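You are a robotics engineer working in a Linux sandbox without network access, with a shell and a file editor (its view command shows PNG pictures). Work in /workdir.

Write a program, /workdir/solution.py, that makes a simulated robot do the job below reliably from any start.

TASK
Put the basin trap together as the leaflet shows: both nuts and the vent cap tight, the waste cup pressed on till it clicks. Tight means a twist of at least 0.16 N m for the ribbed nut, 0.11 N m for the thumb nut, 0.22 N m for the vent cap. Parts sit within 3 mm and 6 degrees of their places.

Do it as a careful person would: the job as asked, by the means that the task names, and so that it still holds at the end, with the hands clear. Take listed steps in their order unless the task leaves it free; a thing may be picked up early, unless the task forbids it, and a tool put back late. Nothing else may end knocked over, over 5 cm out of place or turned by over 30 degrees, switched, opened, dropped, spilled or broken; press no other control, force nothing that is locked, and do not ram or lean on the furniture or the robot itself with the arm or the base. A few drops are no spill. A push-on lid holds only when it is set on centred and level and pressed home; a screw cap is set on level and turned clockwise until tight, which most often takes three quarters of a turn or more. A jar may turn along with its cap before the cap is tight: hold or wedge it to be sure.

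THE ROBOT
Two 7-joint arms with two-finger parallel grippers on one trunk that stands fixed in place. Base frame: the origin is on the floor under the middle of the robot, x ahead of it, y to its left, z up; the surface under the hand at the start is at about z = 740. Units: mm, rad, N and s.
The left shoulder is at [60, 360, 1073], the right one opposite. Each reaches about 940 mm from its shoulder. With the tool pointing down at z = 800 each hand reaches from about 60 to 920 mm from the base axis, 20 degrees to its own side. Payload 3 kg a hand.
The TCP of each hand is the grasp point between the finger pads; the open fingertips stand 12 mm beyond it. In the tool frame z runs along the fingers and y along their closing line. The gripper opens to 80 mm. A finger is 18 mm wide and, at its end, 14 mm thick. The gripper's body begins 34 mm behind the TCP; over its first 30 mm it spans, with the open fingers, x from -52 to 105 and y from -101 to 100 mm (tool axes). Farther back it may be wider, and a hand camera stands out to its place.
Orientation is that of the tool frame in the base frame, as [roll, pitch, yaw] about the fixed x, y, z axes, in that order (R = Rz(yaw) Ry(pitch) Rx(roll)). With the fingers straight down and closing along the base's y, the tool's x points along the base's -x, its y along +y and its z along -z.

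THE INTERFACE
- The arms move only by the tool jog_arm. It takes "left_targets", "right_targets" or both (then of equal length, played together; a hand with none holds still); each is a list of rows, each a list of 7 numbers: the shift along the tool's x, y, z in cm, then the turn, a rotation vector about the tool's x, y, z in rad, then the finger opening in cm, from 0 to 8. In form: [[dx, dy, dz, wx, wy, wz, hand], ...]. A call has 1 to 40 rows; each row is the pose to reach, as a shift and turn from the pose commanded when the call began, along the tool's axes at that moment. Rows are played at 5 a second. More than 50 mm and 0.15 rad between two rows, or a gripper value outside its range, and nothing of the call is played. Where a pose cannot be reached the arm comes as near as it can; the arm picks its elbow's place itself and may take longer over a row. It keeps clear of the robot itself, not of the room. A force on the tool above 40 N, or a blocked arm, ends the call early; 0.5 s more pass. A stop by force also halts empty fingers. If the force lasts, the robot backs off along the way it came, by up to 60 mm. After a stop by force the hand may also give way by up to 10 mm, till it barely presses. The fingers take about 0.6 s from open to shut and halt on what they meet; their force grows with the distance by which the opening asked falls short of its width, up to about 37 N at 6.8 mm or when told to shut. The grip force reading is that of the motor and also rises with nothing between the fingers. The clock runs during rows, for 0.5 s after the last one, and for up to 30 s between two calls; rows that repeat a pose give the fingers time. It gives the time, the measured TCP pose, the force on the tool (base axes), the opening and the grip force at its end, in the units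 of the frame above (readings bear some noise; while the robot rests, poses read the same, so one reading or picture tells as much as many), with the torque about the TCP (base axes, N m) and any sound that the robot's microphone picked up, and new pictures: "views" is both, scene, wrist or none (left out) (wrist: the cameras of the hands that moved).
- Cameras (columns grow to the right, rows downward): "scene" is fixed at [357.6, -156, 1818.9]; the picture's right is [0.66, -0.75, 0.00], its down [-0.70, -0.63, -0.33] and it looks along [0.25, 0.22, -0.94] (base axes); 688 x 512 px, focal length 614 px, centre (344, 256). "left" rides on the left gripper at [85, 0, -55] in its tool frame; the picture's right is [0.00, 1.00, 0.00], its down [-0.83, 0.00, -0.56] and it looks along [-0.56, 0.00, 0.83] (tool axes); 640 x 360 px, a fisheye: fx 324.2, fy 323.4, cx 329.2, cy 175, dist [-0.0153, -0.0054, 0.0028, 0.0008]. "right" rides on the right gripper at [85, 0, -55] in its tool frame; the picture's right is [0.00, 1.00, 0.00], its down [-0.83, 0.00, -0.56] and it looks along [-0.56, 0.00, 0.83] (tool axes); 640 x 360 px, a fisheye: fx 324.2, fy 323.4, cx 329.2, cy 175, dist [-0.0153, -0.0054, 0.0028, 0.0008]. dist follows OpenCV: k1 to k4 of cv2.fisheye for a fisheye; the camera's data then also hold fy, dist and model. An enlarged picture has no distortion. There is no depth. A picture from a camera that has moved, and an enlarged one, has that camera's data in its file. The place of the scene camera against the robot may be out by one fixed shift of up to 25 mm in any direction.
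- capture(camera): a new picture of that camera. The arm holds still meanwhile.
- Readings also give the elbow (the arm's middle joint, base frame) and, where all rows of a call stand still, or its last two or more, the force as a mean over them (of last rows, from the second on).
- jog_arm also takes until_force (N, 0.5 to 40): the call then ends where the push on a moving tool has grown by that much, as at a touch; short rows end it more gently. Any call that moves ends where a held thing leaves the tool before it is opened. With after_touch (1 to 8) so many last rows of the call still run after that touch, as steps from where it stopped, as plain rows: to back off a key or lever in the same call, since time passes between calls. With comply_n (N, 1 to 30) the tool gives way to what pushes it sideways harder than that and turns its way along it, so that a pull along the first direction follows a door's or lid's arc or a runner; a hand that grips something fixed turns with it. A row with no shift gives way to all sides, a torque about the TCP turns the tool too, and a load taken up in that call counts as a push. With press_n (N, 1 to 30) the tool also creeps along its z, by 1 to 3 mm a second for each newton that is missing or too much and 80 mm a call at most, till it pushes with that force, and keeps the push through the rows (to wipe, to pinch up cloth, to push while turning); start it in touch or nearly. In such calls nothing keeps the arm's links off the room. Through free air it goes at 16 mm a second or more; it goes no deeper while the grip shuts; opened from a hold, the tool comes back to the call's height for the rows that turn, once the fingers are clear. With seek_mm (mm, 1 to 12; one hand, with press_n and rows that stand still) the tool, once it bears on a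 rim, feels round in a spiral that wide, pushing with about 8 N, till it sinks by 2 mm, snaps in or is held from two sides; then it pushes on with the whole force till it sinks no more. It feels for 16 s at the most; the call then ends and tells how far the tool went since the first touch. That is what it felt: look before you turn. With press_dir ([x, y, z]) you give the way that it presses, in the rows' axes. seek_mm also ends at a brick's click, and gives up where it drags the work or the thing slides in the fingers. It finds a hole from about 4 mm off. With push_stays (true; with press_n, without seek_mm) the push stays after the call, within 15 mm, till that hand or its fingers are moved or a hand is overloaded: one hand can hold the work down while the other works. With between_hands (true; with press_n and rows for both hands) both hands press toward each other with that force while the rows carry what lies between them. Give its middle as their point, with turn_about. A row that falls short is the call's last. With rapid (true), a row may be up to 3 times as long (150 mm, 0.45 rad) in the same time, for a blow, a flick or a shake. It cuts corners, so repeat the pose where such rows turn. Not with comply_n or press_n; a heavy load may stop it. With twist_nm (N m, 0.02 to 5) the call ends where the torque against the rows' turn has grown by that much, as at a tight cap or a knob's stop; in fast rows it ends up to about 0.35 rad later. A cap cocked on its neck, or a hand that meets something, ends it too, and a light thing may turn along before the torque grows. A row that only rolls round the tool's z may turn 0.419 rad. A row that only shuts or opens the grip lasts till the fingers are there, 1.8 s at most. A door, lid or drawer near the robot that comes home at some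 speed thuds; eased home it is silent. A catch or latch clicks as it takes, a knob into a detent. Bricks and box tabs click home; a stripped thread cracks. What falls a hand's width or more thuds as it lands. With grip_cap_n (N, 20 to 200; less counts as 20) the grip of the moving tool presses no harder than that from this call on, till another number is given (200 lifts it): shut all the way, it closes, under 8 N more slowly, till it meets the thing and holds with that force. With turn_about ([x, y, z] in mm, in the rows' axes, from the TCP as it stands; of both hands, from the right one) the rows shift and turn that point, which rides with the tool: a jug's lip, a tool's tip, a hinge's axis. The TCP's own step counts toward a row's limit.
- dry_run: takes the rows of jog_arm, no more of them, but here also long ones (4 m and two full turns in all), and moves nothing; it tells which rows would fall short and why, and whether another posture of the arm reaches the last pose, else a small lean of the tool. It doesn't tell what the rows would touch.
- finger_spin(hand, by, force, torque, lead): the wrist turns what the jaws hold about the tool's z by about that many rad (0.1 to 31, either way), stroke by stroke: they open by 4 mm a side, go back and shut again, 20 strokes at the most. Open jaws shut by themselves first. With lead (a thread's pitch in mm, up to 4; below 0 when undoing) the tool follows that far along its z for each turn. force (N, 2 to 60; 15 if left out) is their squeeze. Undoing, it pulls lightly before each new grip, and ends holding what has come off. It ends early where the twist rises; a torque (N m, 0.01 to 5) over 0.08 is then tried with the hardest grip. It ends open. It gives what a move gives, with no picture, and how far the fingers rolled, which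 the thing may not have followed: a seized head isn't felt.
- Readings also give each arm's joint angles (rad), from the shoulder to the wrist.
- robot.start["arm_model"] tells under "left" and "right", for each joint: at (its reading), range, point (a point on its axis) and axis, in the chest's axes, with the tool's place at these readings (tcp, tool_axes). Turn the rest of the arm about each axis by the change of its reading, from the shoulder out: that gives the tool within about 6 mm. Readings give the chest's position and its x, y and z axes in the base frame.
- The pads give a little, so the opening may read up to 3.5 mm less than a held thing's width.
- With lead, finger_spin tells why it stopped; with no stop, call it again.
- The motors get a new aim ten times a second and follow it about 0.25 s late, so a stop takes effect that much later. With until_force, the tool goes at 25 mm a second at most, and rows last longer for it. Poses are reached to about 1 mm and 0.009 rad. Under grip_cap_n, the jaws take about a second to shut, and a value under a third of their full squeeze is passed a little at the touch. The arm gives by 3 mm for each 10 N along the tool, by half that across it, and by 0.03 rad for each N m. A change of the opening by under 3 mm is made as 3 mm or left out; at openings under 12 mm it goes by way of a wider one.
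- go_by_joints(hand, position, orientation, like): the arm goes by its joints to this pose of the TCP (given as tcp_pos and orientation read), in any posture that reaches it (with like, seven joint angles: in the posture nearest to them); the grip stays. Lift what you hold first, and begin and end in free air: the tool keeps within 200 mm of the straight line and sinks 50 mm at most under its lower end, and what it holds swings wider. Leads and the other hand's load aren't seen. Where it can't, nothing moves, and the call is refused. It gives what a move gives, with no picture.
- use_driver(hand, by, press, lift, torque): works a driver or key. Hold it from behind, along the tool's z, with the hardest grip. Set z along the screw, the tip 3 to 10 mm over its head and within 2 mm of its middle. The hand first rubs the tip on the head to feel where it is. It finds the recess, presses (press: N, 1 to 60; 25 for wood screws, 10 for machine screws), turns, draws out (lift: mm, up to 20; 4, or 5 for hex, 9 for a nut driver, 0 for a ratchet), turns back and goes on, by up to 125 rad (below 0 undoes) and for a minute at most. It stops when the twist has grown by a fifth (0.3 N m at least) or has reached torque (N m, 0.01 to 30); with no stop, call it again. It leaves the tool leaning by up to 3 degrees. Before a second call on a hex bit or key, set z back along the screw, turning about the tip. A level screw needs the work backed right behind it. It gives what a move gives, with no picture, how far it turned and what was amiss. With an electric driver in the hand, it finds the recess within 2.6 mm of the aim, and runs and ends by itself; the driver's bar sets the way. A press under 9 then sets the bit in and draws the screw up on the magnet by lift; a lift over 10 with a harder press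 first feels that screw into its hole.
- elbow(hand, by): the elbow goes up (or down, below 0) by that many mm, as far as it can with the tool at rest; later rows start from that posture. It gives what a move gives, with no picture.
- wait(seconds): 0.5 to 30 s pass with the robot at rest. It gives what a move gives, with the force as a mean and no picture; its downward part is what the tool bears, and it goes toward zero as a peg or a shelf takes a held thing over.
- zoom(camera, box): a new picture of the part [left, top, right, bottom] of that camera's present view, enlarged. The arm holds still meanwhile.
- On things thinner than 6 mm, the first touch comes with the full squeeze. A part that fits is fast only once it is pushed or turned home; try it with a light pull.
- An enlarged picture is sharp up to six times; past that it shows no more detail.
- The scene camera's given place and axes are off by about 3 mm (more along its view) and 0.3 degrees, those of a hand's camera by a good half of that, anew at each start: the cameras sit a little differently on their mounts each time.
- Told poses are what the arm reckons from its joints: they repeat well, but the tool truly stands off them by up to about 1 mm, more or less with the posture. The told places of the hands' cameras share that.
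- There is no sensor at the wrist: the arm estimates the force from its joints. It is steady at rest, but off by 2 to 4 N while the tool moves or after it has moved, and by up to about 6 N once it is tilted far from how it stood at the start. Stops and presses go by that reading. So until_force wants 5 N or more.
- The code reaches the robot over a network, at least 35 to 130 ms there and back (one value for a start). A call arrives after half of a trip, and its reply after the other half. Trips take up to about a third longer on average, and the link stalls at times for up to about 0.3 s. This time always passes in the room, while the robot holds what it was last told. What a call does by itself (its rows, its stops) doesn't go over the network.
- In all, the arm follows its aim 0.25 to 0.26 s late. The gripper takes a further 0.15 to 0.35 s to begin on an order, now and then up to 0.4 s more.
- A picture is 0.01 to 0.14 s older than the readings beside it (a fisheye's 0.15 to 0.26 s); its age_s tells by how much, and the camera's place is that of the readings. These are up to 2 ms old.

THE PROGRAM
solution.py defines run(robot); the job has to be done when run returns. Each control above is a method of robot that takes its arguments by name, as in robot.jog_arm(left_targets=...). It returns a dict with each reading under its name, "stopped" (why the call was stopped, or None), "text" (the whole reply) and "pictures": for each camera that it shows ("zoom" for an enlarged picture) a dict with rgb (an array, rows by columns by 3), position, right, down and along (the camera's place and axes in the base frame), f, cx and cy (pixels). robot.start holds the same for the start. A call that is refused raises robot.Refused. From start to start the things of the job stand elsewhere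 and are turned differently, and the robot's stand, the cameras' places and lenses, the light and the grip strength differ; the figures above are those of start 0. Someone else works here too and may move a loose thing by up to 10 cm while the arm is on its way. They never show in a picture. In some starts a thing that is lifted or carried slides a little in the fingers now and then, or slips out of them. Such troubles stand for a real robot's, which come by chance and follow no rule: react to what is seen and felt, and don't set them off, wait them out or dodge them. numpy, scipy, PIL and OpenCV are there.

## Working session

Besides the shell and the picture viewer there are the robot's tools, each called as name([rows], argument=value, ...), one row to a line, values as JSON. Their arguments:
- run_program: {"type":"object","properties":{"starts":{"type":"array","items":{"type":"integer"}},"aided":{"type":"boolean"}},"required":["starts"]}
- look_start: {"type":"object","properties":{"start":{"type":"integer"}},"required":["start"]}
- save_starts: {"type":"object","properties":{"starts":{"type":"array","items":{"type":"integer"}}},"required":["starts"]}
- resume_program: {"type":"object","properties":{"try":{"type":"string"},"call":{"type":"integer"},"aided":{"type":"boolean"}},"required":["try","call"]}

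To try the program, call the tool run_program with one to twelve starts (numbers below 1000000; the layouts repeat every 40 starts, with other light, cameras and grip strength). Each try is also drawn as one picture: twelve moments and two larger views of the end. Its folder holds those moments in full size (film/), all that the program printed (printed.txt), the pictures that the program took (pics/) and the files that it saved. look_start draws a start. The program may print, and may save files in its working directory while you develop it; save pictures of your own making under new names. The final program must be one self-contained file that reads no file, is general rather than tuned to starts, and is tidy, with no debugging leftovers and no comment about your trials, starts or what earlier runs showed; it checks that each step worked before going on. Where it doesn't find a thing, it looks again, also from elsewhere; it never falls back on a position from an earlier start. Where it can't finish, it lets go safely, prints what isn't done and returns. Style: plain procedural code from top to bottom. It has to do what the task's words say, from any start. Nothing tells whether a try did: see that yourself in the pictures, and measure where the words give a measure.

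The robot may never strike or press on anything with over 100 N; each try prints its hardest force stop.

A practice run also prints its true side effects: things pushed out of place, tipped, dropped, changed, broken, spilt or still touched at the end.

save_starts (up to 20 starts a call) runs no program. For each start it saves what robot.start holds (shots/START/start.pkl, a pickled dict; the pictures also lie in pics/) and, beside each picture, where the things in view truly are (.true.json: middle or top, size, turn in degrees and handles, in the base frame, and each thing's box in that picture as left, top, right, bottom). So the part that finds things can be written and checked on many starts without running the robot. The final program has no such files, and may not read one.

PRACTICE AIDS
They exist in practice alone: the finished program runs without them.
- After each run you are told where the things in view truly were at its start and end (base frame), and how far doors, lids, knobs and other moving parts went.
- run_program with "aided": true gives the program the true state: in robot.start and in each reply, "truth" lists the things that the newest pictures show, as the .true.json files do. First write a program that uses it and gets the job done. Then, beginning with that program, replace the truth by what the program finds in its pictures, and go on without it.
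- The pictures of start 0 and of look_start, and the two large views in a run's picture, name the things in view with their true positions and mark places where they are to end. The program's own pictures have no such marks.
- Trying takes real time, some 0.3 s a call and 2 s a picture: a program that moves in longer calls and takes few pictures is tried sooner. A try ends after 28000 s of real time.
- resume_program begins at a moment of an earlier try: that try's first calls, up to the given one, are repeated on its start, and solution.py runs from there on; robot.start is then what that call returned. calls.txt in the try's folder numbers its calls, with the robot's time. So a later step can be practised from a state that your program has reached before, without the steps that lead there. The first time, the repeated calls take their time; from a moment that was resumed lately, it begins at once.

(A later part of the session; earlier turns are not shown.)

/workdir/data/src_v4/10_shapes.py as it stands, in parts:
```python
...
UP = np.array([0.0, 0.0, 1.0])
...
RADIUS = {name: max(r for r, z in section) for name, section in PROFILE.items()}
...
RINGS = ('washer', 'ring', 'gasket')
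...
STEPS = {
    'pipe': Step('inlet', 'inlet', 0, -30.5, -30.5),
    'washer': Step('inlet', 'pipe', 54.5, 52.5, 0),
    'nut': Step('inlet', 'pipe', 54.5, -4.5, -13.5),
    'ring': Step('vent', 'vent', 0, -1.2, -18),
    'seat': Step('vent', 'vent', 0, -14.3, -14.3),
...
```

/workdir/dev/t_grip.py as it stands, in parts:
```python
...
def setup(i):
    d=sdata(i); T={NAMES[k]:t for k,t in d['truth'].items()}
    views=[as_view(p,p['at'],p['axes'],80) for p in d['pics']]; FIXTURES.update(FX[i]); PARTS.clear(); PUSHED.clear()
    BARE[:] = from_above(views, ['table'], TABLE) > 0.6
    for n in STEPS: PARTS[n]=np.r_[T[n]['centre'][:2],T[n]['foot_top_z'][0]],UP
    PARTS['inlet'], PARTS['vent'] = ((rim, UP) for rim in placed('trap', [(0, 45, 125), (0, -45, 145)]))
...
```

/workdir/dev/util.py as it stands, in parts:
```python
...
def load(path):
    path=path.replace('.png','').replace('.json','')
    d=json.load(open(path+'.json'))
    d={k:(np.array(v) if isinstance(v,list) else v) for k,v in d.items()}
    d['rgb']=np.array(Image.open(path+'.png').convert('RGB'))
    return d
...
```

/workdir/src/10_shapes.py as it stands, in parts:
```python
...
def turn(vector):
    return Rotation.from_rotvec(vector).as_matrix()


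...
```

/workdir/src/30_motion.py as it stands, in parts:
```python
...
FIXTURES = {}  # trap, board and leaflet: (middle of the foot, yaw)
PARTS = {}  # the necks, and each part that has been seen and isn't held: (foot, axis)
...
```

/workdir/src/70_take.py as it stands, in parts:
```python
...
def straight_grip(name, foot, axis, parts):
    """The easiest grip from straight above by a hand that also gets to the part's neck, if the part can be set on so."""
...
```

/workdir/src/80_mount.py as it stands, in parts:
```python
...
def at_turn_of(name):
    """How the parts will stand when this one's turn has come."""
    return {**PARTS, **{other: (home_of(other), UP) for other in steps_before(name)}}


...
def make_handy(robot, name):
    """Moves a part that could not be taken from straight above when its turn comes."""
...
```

```bash
cd /workdir; cat dev/dig.py; sed -n 18,50p runs/047_start283/log.txt | cut -c1-230; grep -n "thumb" runs/047_start283/log.txt | cut -c1-230| tail -12
```

```text
"""digest of a try's log: python3 dev/dig.py runs/NNN_startM ..."""
import sys,re,glob,os
for d in sys.argv[1:]:
    d=glob.glob('/workdir/runs/%s*'%d) if not os.path.isdir(d) else [d]
    for d in sorted(d):
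        print('#####',d); cur=''; checks=0
        for l in open(d+'/log.txt'):
            l=l.rstrip(); show=False
            if '== mount' in l: checks=0
            if 'FIT' in l:
                sh=float(re.search(r'share ([\d.]+)',l)[1]); col=re.search(r'col ([\d.]+)',l)
                dt=[float(x) for x in re.search(r'd\(tool\) \[(.*?)\]',l)[1].split()]
                if 'check_load' in l: checks+=1
                show=sh<0.78 or (col and float(col[1])<0.55) or checks>1 and 'check_load' in l or 'examine' in l or ('calibrate' not in l and 'necks' not in l and max(map(abs,dt))>2.5)
            elif any(k in l for k in('TROUBLE','REFUSED','bring','search','END','Traceback','Error','leant','heard','False','push_leaf','out of reach','fell short')) : show='take<bring' not in l and 'put_down<' not in l or 'leant' in l or 'heard' in l
            elif 'finger_spin' in l: show="'by': 3," not in l or 'stopped' in l
            elif 'stopped' in l: show=True
            elif 'press_down' in l and 'until' in l: show=True
            else:
                m=re.search(r' F \[(.*?)\]',l)
                show=bool(m) and max(abs(float(x)) for x in m[1].split())>8
            if show: print(l[:230].replace('the twist at the wrist rose to the torque asked for','TWIST'))
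        print(open(d+'/printed.txt').read()[-700:] if os.path.exists(d+'/printed.txt') else '')
[48 t127]   FIT 8 measure_necks vent [ 590.87 -125.53  885.37] d(tool) [-1.7  2.8 -0.4] tilt [ 0.1 -0.2] up 0 share 0.97 sup 42  
[52 t141]   FIT 9 measure_necks inlet [589.56 -35.42 864.38] d(tool) [0.4 1.2 0.6] tilt [ 0.1 -0.1] up 0 share 0.93 sup 49  
[52 t141] == bring thumb
[52 t141]   -> False
[56 t167] push_leaflet<make_room  l [776.8  25.1 783.4] w 0.0 F [-1.6  0.9  6.8] {'until_force': 12} 
[57 t170] push_leaflet<make_room  l [700.3  32.5 777.9] w 0.0 F [1.  0.  1.1]  
[60 t176] raise_elbow<travel elbow l [ 663.3   15.1 1099.3] w 79.5 F [ 0.  -0.1  0.4] {'by': 200} ['left hand out of reach, approached as far as the arm can: row 1']
[64 t186] == bring thumb
[64 t186]   -> False
[64 t186] == mount pipe
[67 t201]   FIT 10 aim_at pipe [505.58 310.85 739.33] d(tool) [-1.3 -0.3  0.7] tilt [-0.4  0.1] up 0 share 0.99 sup 99 col 0.90  true [505.0, 311.0, 782.0] tilt 0
[68 t203] take<fetch  l [506.1 311.6 843.7] w 46.5 F [-0.7 -1.   0.3]  
[69 t205] take<fetch  l [506.4 311.5 815. ] w 46.5 F [-1.  -0.1  0.6] {'until_force': 8} 
[70 t207] take<fetch  l [505.4 311.3 814.8] w 31.4 F [-0.6 -0.5  0.6]  
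[71 t208] take<fetch  l [505.1 311.4 839.1] w 31.4 F [-0.1 -0.8  0. ]  
[72 t209] travel<set_on  l [523.5 238.8 839.4] w 0.0 F [ 1.1 -1.4  0.2]  ['stopped in row 4 (left hand): the held thing left the tool; the commanded pose is now the measured one']
[72 t209] !! TROUBLE in mount the inlet pipe slipped out of the fingers
[72 t209] == mount pipe
[72 t209] == search pipe
[79 t221]   -> pipe[413, -329, 740]0.32 washer[620, 94, 757]0.87 nut[467, 2, 740]0.87 ring[627, 333, 757]0.87 cap[413, -354, 740]0.76 cup[404, 132, 740]0.91 gasket[622, 171, 757]0.77 strainer[625, 257, 757]0.75 thumb[665, -105, 74
[81 t229]   FIT 11 examine pipe [587.   284.69 754.63] d(tool) [ 7.2 -1.   1.4] tilt [ -7.2 -56.8] up 90 share 0.99 sup 81 col 0.91  true [554.0, 258.0, 755.0] tilt 90
[81 t229]   FIT 12 examine pipe [522.18 229.71 754.72] d(tool) [-8.1 -0.5  1.2] tilt [ 7.1 56.8] up 90 share 0.88 sup 48 col 0.94  true [554.0, 258.0, 755.0] tilt 90
[81 t229]   FIT 13 examine pipe [523.35 228.85 753.27] d(tool) [12.1 -4.5  2.7] tilt [11.4 55.9] up 85 share 0.77 sup 29 col 0.88  true [554.0, 258.0, 755.0] tilt 90
[81 t229]   FIT 14 examine pipe [529.97 234.35 740.59] d(tool) [-3.9 -6.2 -0.6] tilt [ 0.1 -0.1] up 0 share 0.23 sup -82 col 0.42  true [554.0, 258.0, 755.0] tilt 90
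[81 t229]   FIT 15 examine pipe [529.63 233.04 743.76] d(tool) [-4.8 -7.2 -3.8] tilt [5.2 8.5] up 10 share 0.36 sup -63 col 0.43  true [554.0, 258.0, 755.0] tilt 90
[81 t229]   FIT 16 examine pipe [528.84 240.38 817.66] d(tool) [ 1.7 -3.8  7.4] tilt [-0.1  0.1] up 180 share 0.27 sup -74 col 0.41  true [554.0, 258.0, 755.0] tilt 90
[81 t229]   FIT 17 examine pipe [554.67 224.91 818.59] d(tool) [-25.3   9.4   6.3] tilt [ 13.7 -12.3] up 161 share 0.43 sup -49 col 0.41  true [554.0, 258.0, 755.0] tilt 90
[81 t229]   FIT 18 examine pipe [522.18 229.71 754.72] d(tool) [-8.1 -0.5  1.2] tilt [ 7.1 56.8] up 90 share 0.88 sup 48 col 0.94  true [554.0, 258.0, 755.0] tilt 90
[81 t229]   FIT 19 examine pipe [587.   284.69 754.63] d(tool) [ 7.2 -1.   1.4] tilt [ -7.2 -56.8] up 90 share 0.99 sup 81 col 0.91  true [554.0, 258.0, 755.0] tilt 90
[81 t229]   FIT 20 examine pipe [587.   284.69 754.63] d(tool) [-14.4   3.5   1.3] tilt [ -7.2 -56.8] up 90 share 0.99 sup 82 col 0.91  true [554.0, 258.0, 755.0] tilt 90
[81 t229]   -> (array([587.  , 284.69, 755.91]), array([-0.76, -0.65,  0.  ]))
[81 t229] == bring pipe
[85 t258]   FIT 21 aim_at pipe [587.3  285.13 754.46] d(tool) [-0.1  0.1  1.5] tilt [54.7  0. ] up 90 share 0.98 sup 99 col 0.90  true [554.0, 258.0, 755.0] tilt 90
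335:[372 t1031] !! TROUBLE in mount no hand gets at the thumb nut
336:[372 t1031] == mount thumb
337:[372 t1031] == search thumb
338:[380 t1052]   -> thumb[663, -103, 740]0.77 cover[570, -331, 740]0.91
339:[383 t1061]   FIT 108 examine thumb [ 664.15 -104.79  740.82] d(tool) [ 1.4  1.6 -0.8] tilt [ 0.2 -0. ] up 0 share 0.87 sup 38 col 0.89  true [662.0, -104.0, 746.0] tilt 0
340:[383 t1061]   FIT 109 examine thumb [ 659.31 -103.95  741.23] d(tool) [-3.5  1.5 -1.2] tilt [21.6  0.5] up 22 share 0.60 sup -3 col 0.93  true [662.0, -104.0, 746.0] tilt 0
341:[383 t1061]   FIT 110 examine thumb [ 664.33 -104.78  753.01] d(tool) [ 1.6  1.5 -1. ] tilt [-0.2  0. ] up 180 share 0.72 sup 3 col 0.87  true [662.0, -104.0, 746.0] tilt 0
342:[383 t1061]   FIT 111 examine thumb [ 661.87 -104.56  747.55] d(tool) [-0.9  1.7  4.4] tilt [-23.2   0.9] up 156 share 0.58 sup -10 col 0.95  true [662.0, -104.0, 746.0] tilt 0
343:[383 t1061]   FIT 112 examine thumb [ 664.52 -104.62  752.25] d(tool) [-0.7 -0.3  0.1] tilt [-43.9 -24.2] up 119 share 0.40 sup -23 col 0.69  true [662.0, -104.0, 746.0] tilt 0
344:[383 t1061]   FIT 113 examine thumb [ 656.31 -100.89  750.12] d(tool) [1.8 1.6 2.2] tilt [48.5 11.6] up 60 share 0.36 sup -26 col 0.67  true [662.0, -104.0, 746.0] tilt 0
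346:[383 t1061] == bring thumb
348:[383 t1061] !! TROUBLE in mount no hand gets at the thumb nut
```

```bash
cd /workdir; for s in 286 287 293 290; do echo "#### $s"; n=$(grep -n "TROUBLE in mount" runs/047_start$s/log.txt | head -1 | cut -d: -f1); sed -n "$((n-16)),$((n+3))p" runs/047_start$s/log.txt | cut -c1-215; done
```

```text
#### 286
[123 t294]   FIT 22 aim_at nut [574.56 250.08 739.78] d(tool) [-1.6 -2.8  0.2] tilt [-0.2 -0.2] up 0 share 0.95 sup 64 col 0.94  true [574.0, 251.0, 753.0] tilt 0
[124 t296] take<fetch  l [574.2 249.4 782.4] w 65.5 F [ 2.2 -1.5 -1.4]  
[125 t297] take<fetch  l [574.3 249.8 769.6] w 65.5 F [ 0.3 -2.1 -1.3] {'until_force': 8} 
[126 t299] take<fetch  l [574.6 249.8 769.6] w 50.1 F [-0.9 -2.4  1.7]  
[127 t301] take<fetch  l [574.6 250.9 794.3] w 50.1 F [ 0.8 -0.4 -0.9]  
[129 t305]   FIT 23 check_load nut [640.67  64.27 959.04] d(tool) [-0.6 -0.1  0.8] tilt [0.7 0.1] up 1 share 0.92 sup 54 col 0.93  true [640.0, 66.0, 972.0] tilt 0
[130 t305]   FIT 24 set_on pipe [640.47  64.9  834.71] d(tool) [ 1.1  0.6 -0.2] tilt [-0.2  0.3] up 0 share 0.83 sup 20 col 0.98  true [640.0, 65.0, 877.0] tilt 0
[131 t308] set_on<mount  l [640.6  65.  953. ] w 50.1 F [ 0.6 -2.   0.6]  
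[132 t312] set_on<mount  l [640.2  64.9 889.6] w 49.9 F [ 1.3 -0.6  0.7] {'until_force': 6} ['TOUCH']
[133 t330] spin<set_on finger_spin l [639.9  64.9 888.4] w 75.0 F [ 0.3 -2.7 -0.5] {'by': 3, 'torque': 0.3, 'lead': 3} ['fingers rolled: 3.002', 'strokes: 3']
[134 t332] let_go<set_on  l [639.9  65.  888.3] w 79.8 F [ 0.4 -2.7 -0.6]  
[135 t334] let_go<set_on  l [640.3  64.7 923.1] w 79.8 F [ 0.6 -1.6 -0.3]  
[138 t340] screw_tight<finish  l [640.3  64.4 922.4] w 66.0 F [-1.4 -1.3  0. ] {'until_force': 6} ['TOUCH']
[139 t342] screw_tight<finish  l [640.4  64.3 922.7] w 30.6 F [-1.3 -1.4 -0.1]  
[140 t344] screw_tight<finish  l [640.4  64.3 922.7] w 65.5 F [-1.3 -1.3 -0.1]  
[141 t345] screw_tight<finish  l [639.9  65.1 949.4] w 65.5 F [ 0.5 -2.7  0. ]  
[141 t345] !! TROUBLE in mount the ribbed nut is not where it should be
[141 t345] == mount nut
[141 t345] == search nut
[143 t347]   FIT 25 examine nut [640.89  64.54 858.51] d(tool) [-0.1  0.2 -7. ] tilt [0.2 0. ] up 0 share 0.77 sup 26 col 0.96  true [640.0, 65.0, 871.0] tilt 0
#### 287
[203 t523] set_on<mount  r [ 539.5 -275.4  916.7] w 44.7 F [1.7 0.5 1. ] {'until_force': 6} ['TOUCH']
[204 t541] spin<set_on finger_spin r [ 540.7 -274.6  915.4] w 68.4 F [ 1.6 -0.5  0. ] {'by': 3, 'torque': 0.36, 'lead': 3} ['fingers rolled: 3.002', 'strokes: 3']
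[205 t544] let_go<set_on  r [ 540.7 -274.6  915.4] w 80.1 F [ 1.6 -0.5 -0.1]  
[206 t545] let_go<set_on  r [ 540.5 -274.6  950.3] w 80.1 F [ 1.  -0.3  0.4]  
[208 t550] screw_tight<finish  r [ 539.6 -275.4  926.3] w 60.0 F [ 1.  -0.4  0.7] {'until_force': 6} 
[209 t552] screw_tight<finish  r [ 539.1 -275.4  917.1] w 60.0 F [2.2 0.  0.5] {'until_force': 5} 
[210 t554] screw_tight<finish  r [ 539.6 -275.8  917.3] w 44.4 F [ 5.3 -1.1  0.2]  
[211 t630] spin<screw_tight finger_spin r [ 540.1 -275.3  909.8] w 67.5 F [ 1.4 -0.2  0.2] {'by': 20, 'torque': 0.36, 'lead': 3} ['fingers rolled: 15.516', 'strokes: 8', 'stopped: the twist at the wrist rose to the 
[212 t632] screw_tight<finish  r [ 540.1 -275.3  909.8] w 67.5 F [ 1.3 -0.3  0.2]  
[213 t633] screw_tight<finish  r [ 539.2 -274.6  945.7] w 67.5 F [2.  0.3 0. ]  
[213 t633] == in_place cap
[216 t637]   FIT 44 in_place cap [ 540.03 -275.38  873.01] d(tool) [ 0.1  0.3 -0. ] tilt [ 0.1 -0. ] up 0 share 0.99 sup 33 col 0.92  true [540.0, -275.0, 893.0] tilt 0
[216 t637]   FIT 45 in_place cap [ 539.93 -275.29  873.01] d(tool) [ 0.1  0.4 -0. ] tilt [ 0.1 -0.3] up 0 share 0.99 sup 33 col 0.93  true [540.0, -275.0, 893.0] tilt 0
[216 t637]   -> True
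[216 t637] == mount cup
[220 t648]   FIT 46 aim_at cup [395.08 120.86 741.13] d(tool) [-4.8 10.4 -1.2] tilt [ 0.  -0.2] up 0 share 0.18 sup -160 col 0.45  true [420.0, 89.0, 774.0] tilt 0
[220 t648] !! TROUBLE in mount the waste cup is not where it should be
[220 t648] == mount cup
[220 t648] == search cup
[227 t661]   -> cup[423, 90, 740]0.78 gasket[573, 27, 757]0.70 strainer[591, 110, 757]0.77 thumb[364, -228, 740]0.90 cover[410, -378, 740]0.80
#### 293
[217 t563] set_on<mount  r [739.1 -75.8 918.1] w 45.6 F [ 1.1 -0.6  3.6] {'until_force': 6} 
[218 t580] spin<set_on finger_spin r [739.1 -74.7 916.2] w 69.4 F [ 0.8  0.1 -0.1] {'by': 3, 'torque': 0.36, 'lead': 3} ['fingers rolled: 3.002', 'strokes: 3']
[219 t582] let_go<set_on  r [739.1 -74.8 916.2] w 79.9 F [ 0.8  0.1 -0.1]  
[220 t584] let_go<set_on  r [738.7 -74.7 951.6] w 79.9 F [ 0.  -0.9  0. ]  
[222 t589] screw_tight<finish  r [739.6 -75.8 926.3] w 59.9 F [ 0.5 -0.6  0.6] {'until_force': 6} 
[223 t591] screw_tight<finish  r [739.2 -74.7 917. ] w 59.9 F [ 0.9 -1.3 -0.1] {'until_force': 5} 
[224 t593] screw_tight<finish  r [739.6 -75.2 917.1] w 45.1 F [ 1.5 -3.7 -0.1]  
[225 t670] spin<screw_tight finger_spin r [740.4 -74.8 909.5] w 68.0 F [-0.2 -2.3  0.9] {'by': 20, 'torque': 0.36, 'lead': 3} ['fingers rolled: 17.767', 'strokes: 8', 'stopped: the twist at the wrist rose to the tor
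[226 t671] screw_tight<finish  r [740.4 -74.8 909.6] w 68.0 F [-0.2 -2.3  0.9]  
[227 t673] screw_tight<finish  r [739.4 -75.2 945.2] w 68.0 F [ 0.3 -1.  -0.3]  
[227 t673] == in_place cap
[230 t678]   FIT 45 in_place cap [739.69 -76.4  872.57] d(tool) [0.1 0.  0.4] tilt [ 0.1 -0.2] up 0 share 0.99 sup 32 col 0.88  true [740.0, -75.0, 893.0] tilt 0
[230 t678]   FIT 46 in_place cap [739.57 -76.4  872.59] d(tool) [0.1 0.1 0.4] tilt [ 0.1 -0.4] up 0 share 0.99 sup 32 col 0.88  true [740.0, -75.0, 893.0] tilt 0
[230 t678]   -> True
[230 t678] == mount cup
[234 t691]   FIT 47 aim_at cup [613.57 413.13 749.95] d(tool) [ -9.7   1.6 -10. ] tilt [ 0. -0.] up 0 share 0.05 sup -193 col 0.01  true [669.0, 463.0, 774.0] tilt 0
[234 t691] !! TROUBLE in mount the waste cup is not where it should be
[234 t691] == mount cup
[234 t691] == search cup
[241 t704]   -> cup[670, 464, 740]0.74 gasket[780, 209, 757]0.70 strainer[745, 285, 757]0.71 thumb[632, -213, 740]0.69
#### 290
[262 t741] take<fetch  l [714.6 192.6 782.9] w 17.9 F [-0.7 -1.1 -0.8]  
[263 t743] take<fetch  l [715.  192.4 769.1] w 17.9 F [ 0.5 -0.8  0.6] {'until_force': 5} ['TOUCH']
[264 t744] take<fetch  l [715.  192.4 769.9] w 17.9 F [ 1.4 -1.3  0.4]  
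[265 t745] take<fetch  l [715.5 191.9 770.3] w 7.4 F [ 1.3 -1.4  0.8]  
[266 t747] take<fetch  l [715.7 193.  795.6] w 7.4 F [-0.5 -3.  -0.4]  
[268 t752]   FIT 53 check_load gasket [ 487.88  -34.44 1006.63] d(tool) [ 0.3 -0.5  0.5] tilt [0.3 0. ] up 0 share 0.97 sup 62 col 0.79  true [488.0, -35.0, 1010.0] tilt 0
[269 t752]   FIT 54 set_on cup [489.75 -34.61 900.7 ] d(tool) [ 0.4  0.1 -0.6] tilt [-0.1  0.1] up 0 share 0.87 sup 52 col 0.89  true [490.0, -35.0, 934.0] tilt 0
[270 t755] set_on<mount  l [513.1 -34.1 983.7] w 7.3 F [ 0.1 -1.4  0.4]  
[271 t757] set_on<mount  l [513.4 -33.9 957.6] w 7.3 F [ 0.6 -1.7  4.5] {'until_force': 6} 
[272 t760] let_go<set_on  l [513.5 -34.1 957.9] w 13.3 F [-0.2 -1.4  0.8]  
[273 t761] let_go<set_on  l [514.6 -33.7 957.9] w 13.3 F [ 0.1 -1.9  4.2]  
[274 t762] let_go<set_on  l [514.2 -33.2 989.2] w 13.3 F [-1.5 -1.1 -2.3]  
[274 t762] == in_place gasket
[277 t765]   FIT 55 in_place gasket [492.64 -32.43 940.66] d(tool) [ 1.3  3.4 -1.4] tilt [0.  0.1] up 0 share 0.52 sup -18 col 0.87  true [493.0, -33.0, 946.0] tilt 6
[277 t765]   FIT 56 in_place gasket [492.2  -32.31 942.42] d(tool) [ 1.4  2.9 -3.1] tilt [3.3 5.5] up 6 share 0.93 sup 69 col 0.87  true [493.0, -33.0, 946.0] tilt 6
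[277 t765]   -> False
[277 t765] !! TROUBLE in mount the black gasket is not where it should be
[277 t765] == mount gasket
[277 t765] == search gasket
[280 t770]   FIT 57 examine gasket [492.5  -32.54 940.95] d(tool) [ 1.2  3.2 -1.6] tilt [0.  0.1] up 0 share 0.58 sup -6 col 0.88  true [493.0, -33.0, 946.0] tilt 6
```

```bash
cd /workdir; n=$(grep -n "== mount washer" runs/047_start280/log.txt | head -1 | cut -d: -f1); m=$(grep -n "== mount nut" runs/047_start280/log.txt | head -1 | cut -d: -f1); sed -n "${n},${m}p" runs/047_start280/log.txt | grep -v examine | cut -c1-200; ls runs/047_start283/state*; python3 - <<'E'
import pickle
for k in (52,64):
    s=pickle.load(open('runs/047_start283/state_%d.pkl'%k,'rb')); print({k:(v[0].round(),round(v[1],3)) for k,v in s['FIXTURES'].items()}, s['PARTS'].get('thumb'))
E
```

```text
[98 t252] == mount washer
[100 t258]   FIT 17 aim_at washer [605.91 262.2  756.02] d(tool) [-0.9 -4.9  1. ] tilt [0. 0.] up 0 share 0.99 sup 72 col 0.85  true [606.0, 263.0, 761.0] tilt 0
[101 t260] take<fetch  l [621.7 269.9 784. ] w 15.6 F [ 2.4 -2.1  1.2]  
[102 t262] take<fetch  l [621.8 271.  769.2] w 15.6 F [-0.2 -2.7  1.1] {'until_force': 5} ['TOUCH']
[103 t263] take<fetch  l [621.1 269.2 770.2] w 15.6 F [ 0.9 -1.6  0.9]  
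[104 t265] take<fetch  l [621.7 269.7 770.8] w 5.0 F [-0.2 -0.5  0.5]  
[105 t266] take<fetch  l [621.6 270.5 795.8] w 5.0 F [-1.4 -2.7  1.8]  
[107 t270]   FIT 18 check_load washer [689.17 113.48 958.48] d(tool) [-0.9 -1.   0.7] tilt [ 0.4 -0.4] up 7 share 0.98 sup 43 col 0.94  true [690.0, 115.0, 964.0] tilt 7
[108 t270]   FIT 19 set_on pipe [689.05 114.36 834.12] d(tool) [-0.4 -0.2  0.4] tilt [0.  6.2] up 0 share 0.81 sup 28 col 0.98  true [690.0, 115.0, 877.0] tilt 0
[109 t273] set_on<mount  l [702.4 120.4 941. ] w 5.3 F [ 1.1 -1.2 -1. ]  
[110 t274] set_on<mount  l [702.4 120.9 936. ] w 5.3 F [ 0.5 -1.  -0.8]  
[111 t275] set_on<mount  l [704.7 122.  936.1] w 5.3 F [-0.1 -1.1 -1.2]  
[112 t276] set_on<mount  l [705.  121.6 932.7] w 5.5 F [-0.2 -1.5  2.2] {'until_force': 6} 
[113 t277] set_on<mount  l [705.4 121.6 932.2] w 5.3 F [ 2.1 -2.5  2.1]  
[114 t280] loosen<let_go  l [705.2 121.7 932.3] w 10.1 F [ 2.7 -1.4  0. ]  
[115 t282] loosen<let_go  l [706.1 122.  932.4] w 10.1 F [-0.5 -1.8  2.1]  
[116 t284] let_go<set_on  l [706.1 122.3 932.4] w 18.0 F [ 0.3 -0.7  2.9]  
[117 t286] let_go<set_on  l [704.7 121.3 966.6] w 18.0 F [ 1.9 -1.7  0.7]  
[117 t286] == in_place washer
[119 t289]   FIT 20 in_place washer [688.51 115.51 858.81] d(tool) [ 1.6 -0.1  6.2] tilt [-0.1 -0.1] up 0 share 0.55 sup -7 col 0.01  true [691.0, 117.0, 917.0] tilt 31
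[119 t289]   FIT 21 in_place washer [687.94 116.95 858.85] d(tool) [ 3.2 -0.   6.1] tilt [-9.1 -0.2] up 9 share 0.70 sup 3 col 0.02  true [691.0, 117.0, 917.0] tilt 31
[119 t289]   -> False
[119 t289] !! TROUBLE in mount the blue washer is not where it should be
[119 t289] == mount washer
[119 t289] == search washer
[122 t293]   -> (array([689.65, 113.94, 912.04]), array([0.31, 0.42, 0.85]))
[124 t311]   FIT 48 aim_at washer [689.92 114.13 912.42] d(tool) [-0.1  0.3 -0.4] tilt [-0.4 29.7] up 31 share 0.98 sup 65 col 0.91  true [691.0, 117.0, 917.0] tilt 31
[125 t313] take<fetch  l [680.6 101.7 947.6] w 19.9 F [ 0.5 -2.9  0. ]  
[126 t314] take<fetch  l [681.2 101.5 930.2] w 19.9 F [ 0.3 -2.8  0.2] {'until_force': 5} 
[127 t315] take<fetch  l [681.6 101.8 935.2] w 19.9 F [ 1.9 -1.2  0.6]  
[128 t317] take<fetch  l [681.1 102.6 935.1] w 6.7 F [-0.4 -2.9  1.1]  
[129 t319] take<fetch  l [681.7 102.4 960.7] w 6.7 F [ 2.4 -2.8 -0.3] {'until_force': 15} 
[131 t322]   FIT 49 check_load washer [689.03 115.81 957.91] d(tool) [1.  0.2 1. ] tilt [11.4 -3.4] up 12 share 0.45 sup -29 col 0.45  true [687.0, 115.0, 956.0] tilt 35
[132 t322]   FIT 50 check_load washer [684.4  112.46 951.07] d(tool) [-0.2 -4.6  8.4] tilt [ 0.  26.9] up 34 share 0.98 sup 44 col 0.92  true [687.0, 115.0, 956.0] tilt 35
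[132 t322] !! TROUBLE in mount the blue washer has tipped in the fingers
[134 t331] put_down<clear_away  l [522.7 223.  766.5] w 4.8 F [ 1.2 -2.   0.4] {'until_force': 6} 
[135 t333] loosen<let_go  l [522.7 223.  766.5] w 8.4 F [ 1.4 -2.   0.6]  
[136 t335] loosen<let_go  l [522.8 222.4 760.6] w 8.4 F [ 1.8 -4.4 -0.8] {'until_force': 6} 
[137 t337] let_go<put_down  l [522.8 223.1 766.1] w 18.2 F [ 0.  -3.2 -1.4]  
[138 t338] let_go<put_down  l [522.9 223.2 791.4] w 18.2 F [ 0.9 -2.8  0.8]  
[138 t338] == mount washer
[138 t338] == search washer
[145 t350]   -> washer[513, 231, 740]0.73 nut[513, 87, 740]0.82 ring[714, 480, 757]0.70 seat[568, -45, 740]0.85 float[513, -9, 740]0.93 cap[495, -215, 740]0.93 gasket[644, 334, 757]0.68 strainer[682, 
[147 t356]   -> (array([509.58, 228.87, 740.  ]), array([0., 0., 1.]))
[149 t360]   FIT 53 aim_at washer [509.58 228.95 738.82] d(tool) [0.1 0.  1.2] tilt [-0.   0.1] up 0 share 0.96 sup 78 col 0.97  true [510.0, 230.0, 744.0] tilt 0
[150 t362] take<fetch  l [524.6 237.8 766.7] w 14.9 F [ 1.4 -2.7 -2. ]  
[151 t364] take<fetch  l [524.7 237.7 752.4] w 14.9 F [ 0.2 -1.8  1.2] {'until_force': 5} ['TOUCH']
[152 t365] take<fetch  l [524.3 238.6 753.6] w 14.9 F [ 0.5 -4.   0.8]  
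[153 t366] take<fetch  l [524.5 238.2 753.8] w 5.3 F [ 0.8 -3.6 -0.2]  
[154 t368] take<fetch  l [524.6 238.4 778.4] w 5.3 F [-0.1 -2.1  1.6]  
[157 t373]   FIT 54 check_load washer [688.22 114.28 959.2 ] d(tool) [-0.4 -0.8  0.7] tilt [-0.1 -0.1] up 6 share 0.98 sup 42 col 0.94  true [689.0, 115.0, 965.0] tilt 6
[158 t373]   FIT 55 set_on pipe [689.53 114.61 834.13] d(tool) [-0.4  0.3  0.4] tilt [0.1 6.2] up 0 share 0.82 sup 29 col 0.98  true [690.0, 115.0, 877.0] tilt 0
[159 t376] set_on<mount  l [703.6 120.9 941.4] w 5.3 F [ 1.9 -0.9  1.3]  
[160 t377] set_on<mount  l [702.3 120.7 936.2] w 5.3 F [ 0.9 -2.8 -0.6]  
[161 t378] set_on<mount  l [704.8 121.7 936.6] w 5.3 F [ 1.9 -2.8  0.1]  
[162 t379] set_on<mount  l [704.7 121.6 932.8] w 5.3 F [ 0.4 -1.7  1.6] {'until_force': 6} 
[163 t380] set_on<mount  l [705.4 122.2 932.1] w 5.3 F [ 1.1 -2.1  0.8]  
[164 t383] loosen<let_go  l [705.5 122.2 932.2] w 8.9 F [-1.7 -3.2  1.2]  
[165 t385] loosen<let_go  l [705.5 122.1 932.4] w 8.9 F [ 0.4 -2.9  1.3]  
[166 t387] let_go<set_on  l [705.4 122.2 932.4] w 18.0 F [ 0.4 -2.8  1.5]  
[167 t389] let_go<set_on  l [705.2 122.2 967. ] w 18.0 F [-0.7 -2.6 -0.5]  
[167 t389] == in_place washer
[169 t392]   FIT 56 in_place washer [689.13 113.31 863.73] d(tool) [-0.6 -0.4  1.3] tilt [-0.2  0.3] up 0 share 0.95 sup 47 col 0.92  true [690.0, 114.0, 869.0] tilt 0
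[169 t392]   FIT 57 in_place washer [689.17 113.28 863.73] d(tool) [-0.7 -0.4  1.3] tilt [-0.   0.2] up 0 share 0.95 sup 47 col 0.92  true [690.0, 114.0, 869.0] tilt 0
[169 t392]   -> True
[169 t392] == mount nut
runs/047_start283/state_113.pkl
runs/047_start283/state_135.pkl
runs/047_start283/state_161.pkl
runs/047_start283/state_183.pkl
runs/047_start283/state_202.pkl
runs/047_start283/state_218.pkl
runs/047_start283/state_243.pkl
runs/047_start283/state_268.pkl
runs/047_start283/state_286.pkl
runs/047_start283/state_303.pkl
runs/047_start283/state_315.pkl
runs/047_start283/state_326.pkl
runs/047_start283/state_338.pkl
runs/047_start283/state_349.pkl
runs/047_start283/state_361.pkl
runs/047_start283/state_372.pkl
runs/047_start283/state_383.pkl
runs/047_start283/state_52.pkl
runs/047_start283/state_64.pkl
runs/047_start283/state_72.pkl
runs/047_start283/state_81.pkl
{'trap': (array([591., -80., 740.]), np.float64(0.0)), 'board': (array([621., 212., 740.]), np.float64(-0.035)), 'leaflet': (array([ 804., -166.,  740.]), np.float64(-0.07))} (array([ 660., -103.,  740.]), array([0., 0., 1.]))
{'trap': (array([591., -80., 740.]), np.float64(0.0)), 'board': (array([621., 212., 740.]), np.float64(-0.035)), 'leaflet': (array([ 837., -175.,  740.]), np.float64(-0.175))} (array([ 660., -103.,  740.]), array([0., 0., 1.]))
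```

View /workdir/runs/047_start283/film.png

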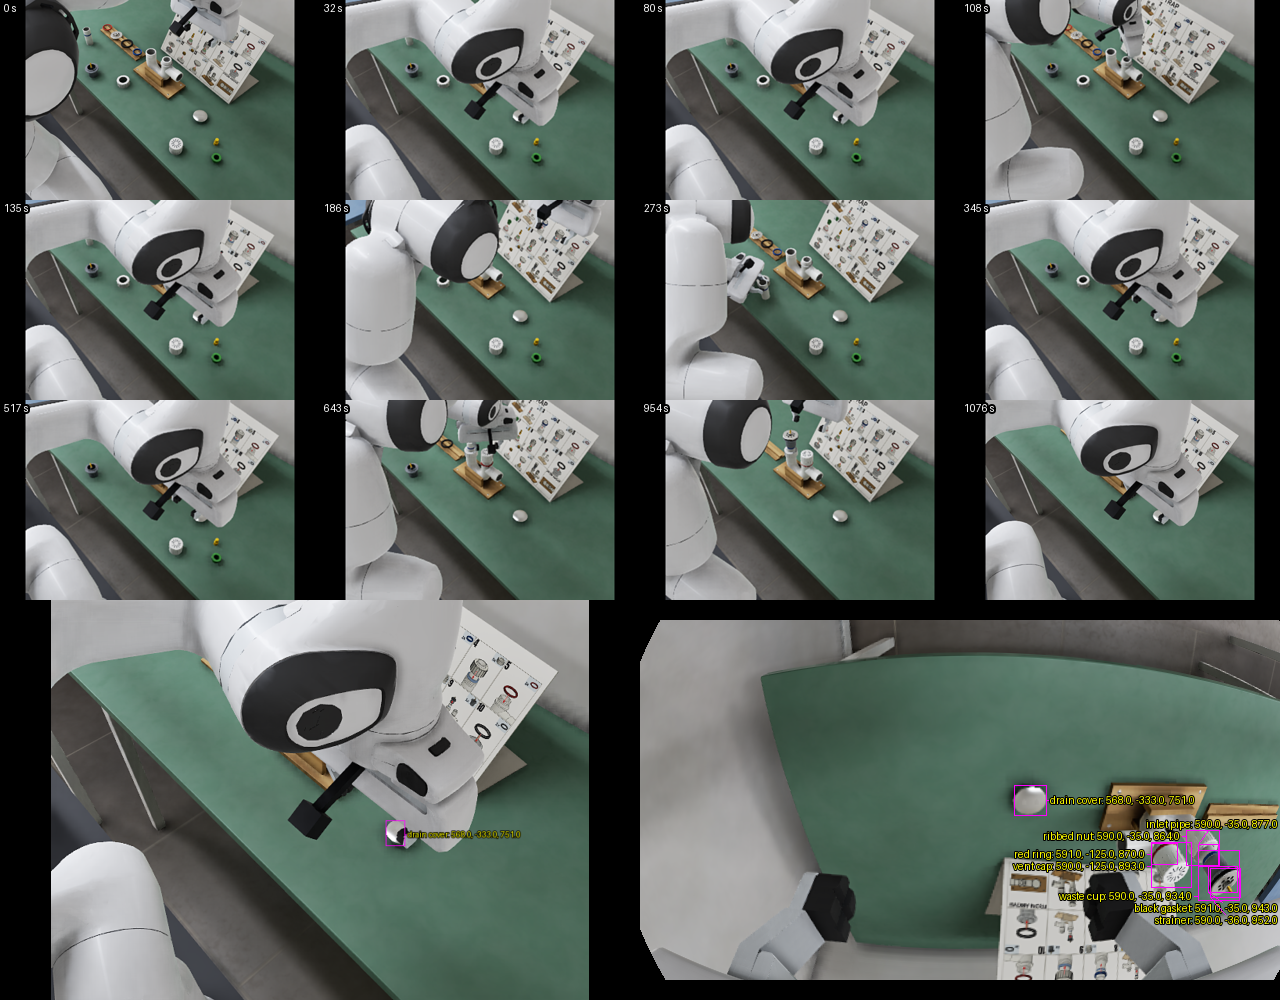

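```bash
cd /workdir; cat > dev/t_tight.py <<'E'
"""Monte Carlo: one part put at a random tight place near the trap. usage: seed n"""
import sys; sys.path.insert(0,'dev')
from t_grip import *
def gap(fix,p,hx,hy):
    m,yaw=FIXTURES[fix]; q=np.abs((p-m)@turn(UP*yaw))[:2]-[hx,hy]; return np.linalg.norm(np.maximum(q,0))
if sys.argv[1]=='gaps':
    G=[]
    for i in range(20):
        setup(i)
        for n in STEPS:
            if n not in RINGS and n!='strainer': G.append((gap('trap',PARTS[n][0],50,110)-RADIUS[n],gap('leaflet',PARTS[n][0],96,210)-RADIUS[n],gap('board',PARTS[n][0],30,145)-RADIUS[n],min(np.linalg.norm((PARTS[n][0]-PARTS[o][0])[:2])-RADIUS[n]-RADIUS[o] for o in STEPS if o!=n)))
    print(np.sort(np.array(G),0)[:12].T.round()); print((np.array(G)[:,0]<60).sum(),'of',len(G),'within 60 of the stand'); sys.exit()
rng=np.random.default_rng(int(sys.argv[1])); cache={}
for rep in range(int(sys.argv[2])):
    i=int(rng.integers(20)); setup(i); t0=time.time(); m=FIXTURES['trap'][0]
    n=str(rng.choice(['pipe','nut','seat','float','cap','cup','thumb','cover']))
    for _ in range(2000):
        p=m+np.r_[rng.uniform(-150,150),rng.uniform(-220,220),0]; r=RADIUS[n]
        if 9<gap('trap',p,50,110)-r<60 and gap('leaflet',p,96,210)-r>30 and gap('board',p,30,145)-r>15 and all(np.linalg.norm((p-PARTS[o][0])[:2])-r-RADIUS[o]>30 for o in STEPS if o!=n): break
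    PARTS[n]=p,UP
    print(i,n,(p-m)[:2].round(),'leaf',(FIXTURES['leaflet'][0]-m)[:2].round(),end=': ')
    make_handy(None,n)
    print('ok' if straight_grip(n,*PARTS[n],at_turn_of(n)) else 'NO WAY','%.0fs'%(time.time()-t0),flush=True)
E
python3 dev/t_tight.py gaps
```

```text
[[ 1.  9. 11. 14. 19. 21. 28. 28. 28. 28. 30. 31.]
 [31. 35. 41. 41. 43. 45. 47. 55. 56. 56. 60. 60.]
 [21. 27. 33. 34. 37. 47. 49. 51. 57. 60. 64. 72.]
 [22. 22. 30. 31. 31. 35. 35. 35. 35. 39. 39. 39.]]
47 of 160 within 60 of the stand
```

```bash
cd /workdir; sed -i "s/if 9<gap('trap'/if 1<gap('trap'/" dev/t_tight.py; (timeout 560 python3 dev/t_tight.py 1 100 > /tmp/a.txt & timeout 560 python3 dev/t_tight.py 2 100 > /tmp/b.txt; wait); cat /tmp/a.txt /tmp/b.txt | wc -l; cat /tmp/a.txt /tmp/b.txt | grep -E "NO WAY|push" | cut -c1-200
```

```text
200
3 float [  13. -134.] leaf [216. -90.]: [push] NO WAY 18s
5 thumb [70. 45.] leaf [ 264. -123.]: [push] [bring thumb left lean 0.20 -> [450. 200. 740.] tilt 0.00] ok 16s
14 thumb [  38. -133.] leaf [327.  60.]: [push] NO WAY 24s
0 thumb [ 74. -62.] leaf [276. -66.]: [push] NO WAY 7s
19 thumb [  64. -132.] leaf [243. -36.]: [push] [bring thumb right lean 0.30 -> [510. 200. 740.] tilt 0.00] ok 9s
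18 cup [ 91. -95.] leaf [306.  75.]: [push] NO WAY 12s
18 thumb [ 88. -80.] leaf [306.  75.]: [push] NO WAY 6s
13 thumb [ 90. -74.] leaf [ 231. -156.]: [push] [bring thumb right lean -0.10 -> [600. 140. 740.] tilt 0.00] ok 9s
18 nut [100.   5.] leaf [306.  75.]: [push] NO WAY 6s
11 thumb [  36. -144.] leaf [ 246. -132.]: [push] NO WAY 18s
18 seat [119.  18.] leaf [306.  75.]: [push] NO WAY 5s
```

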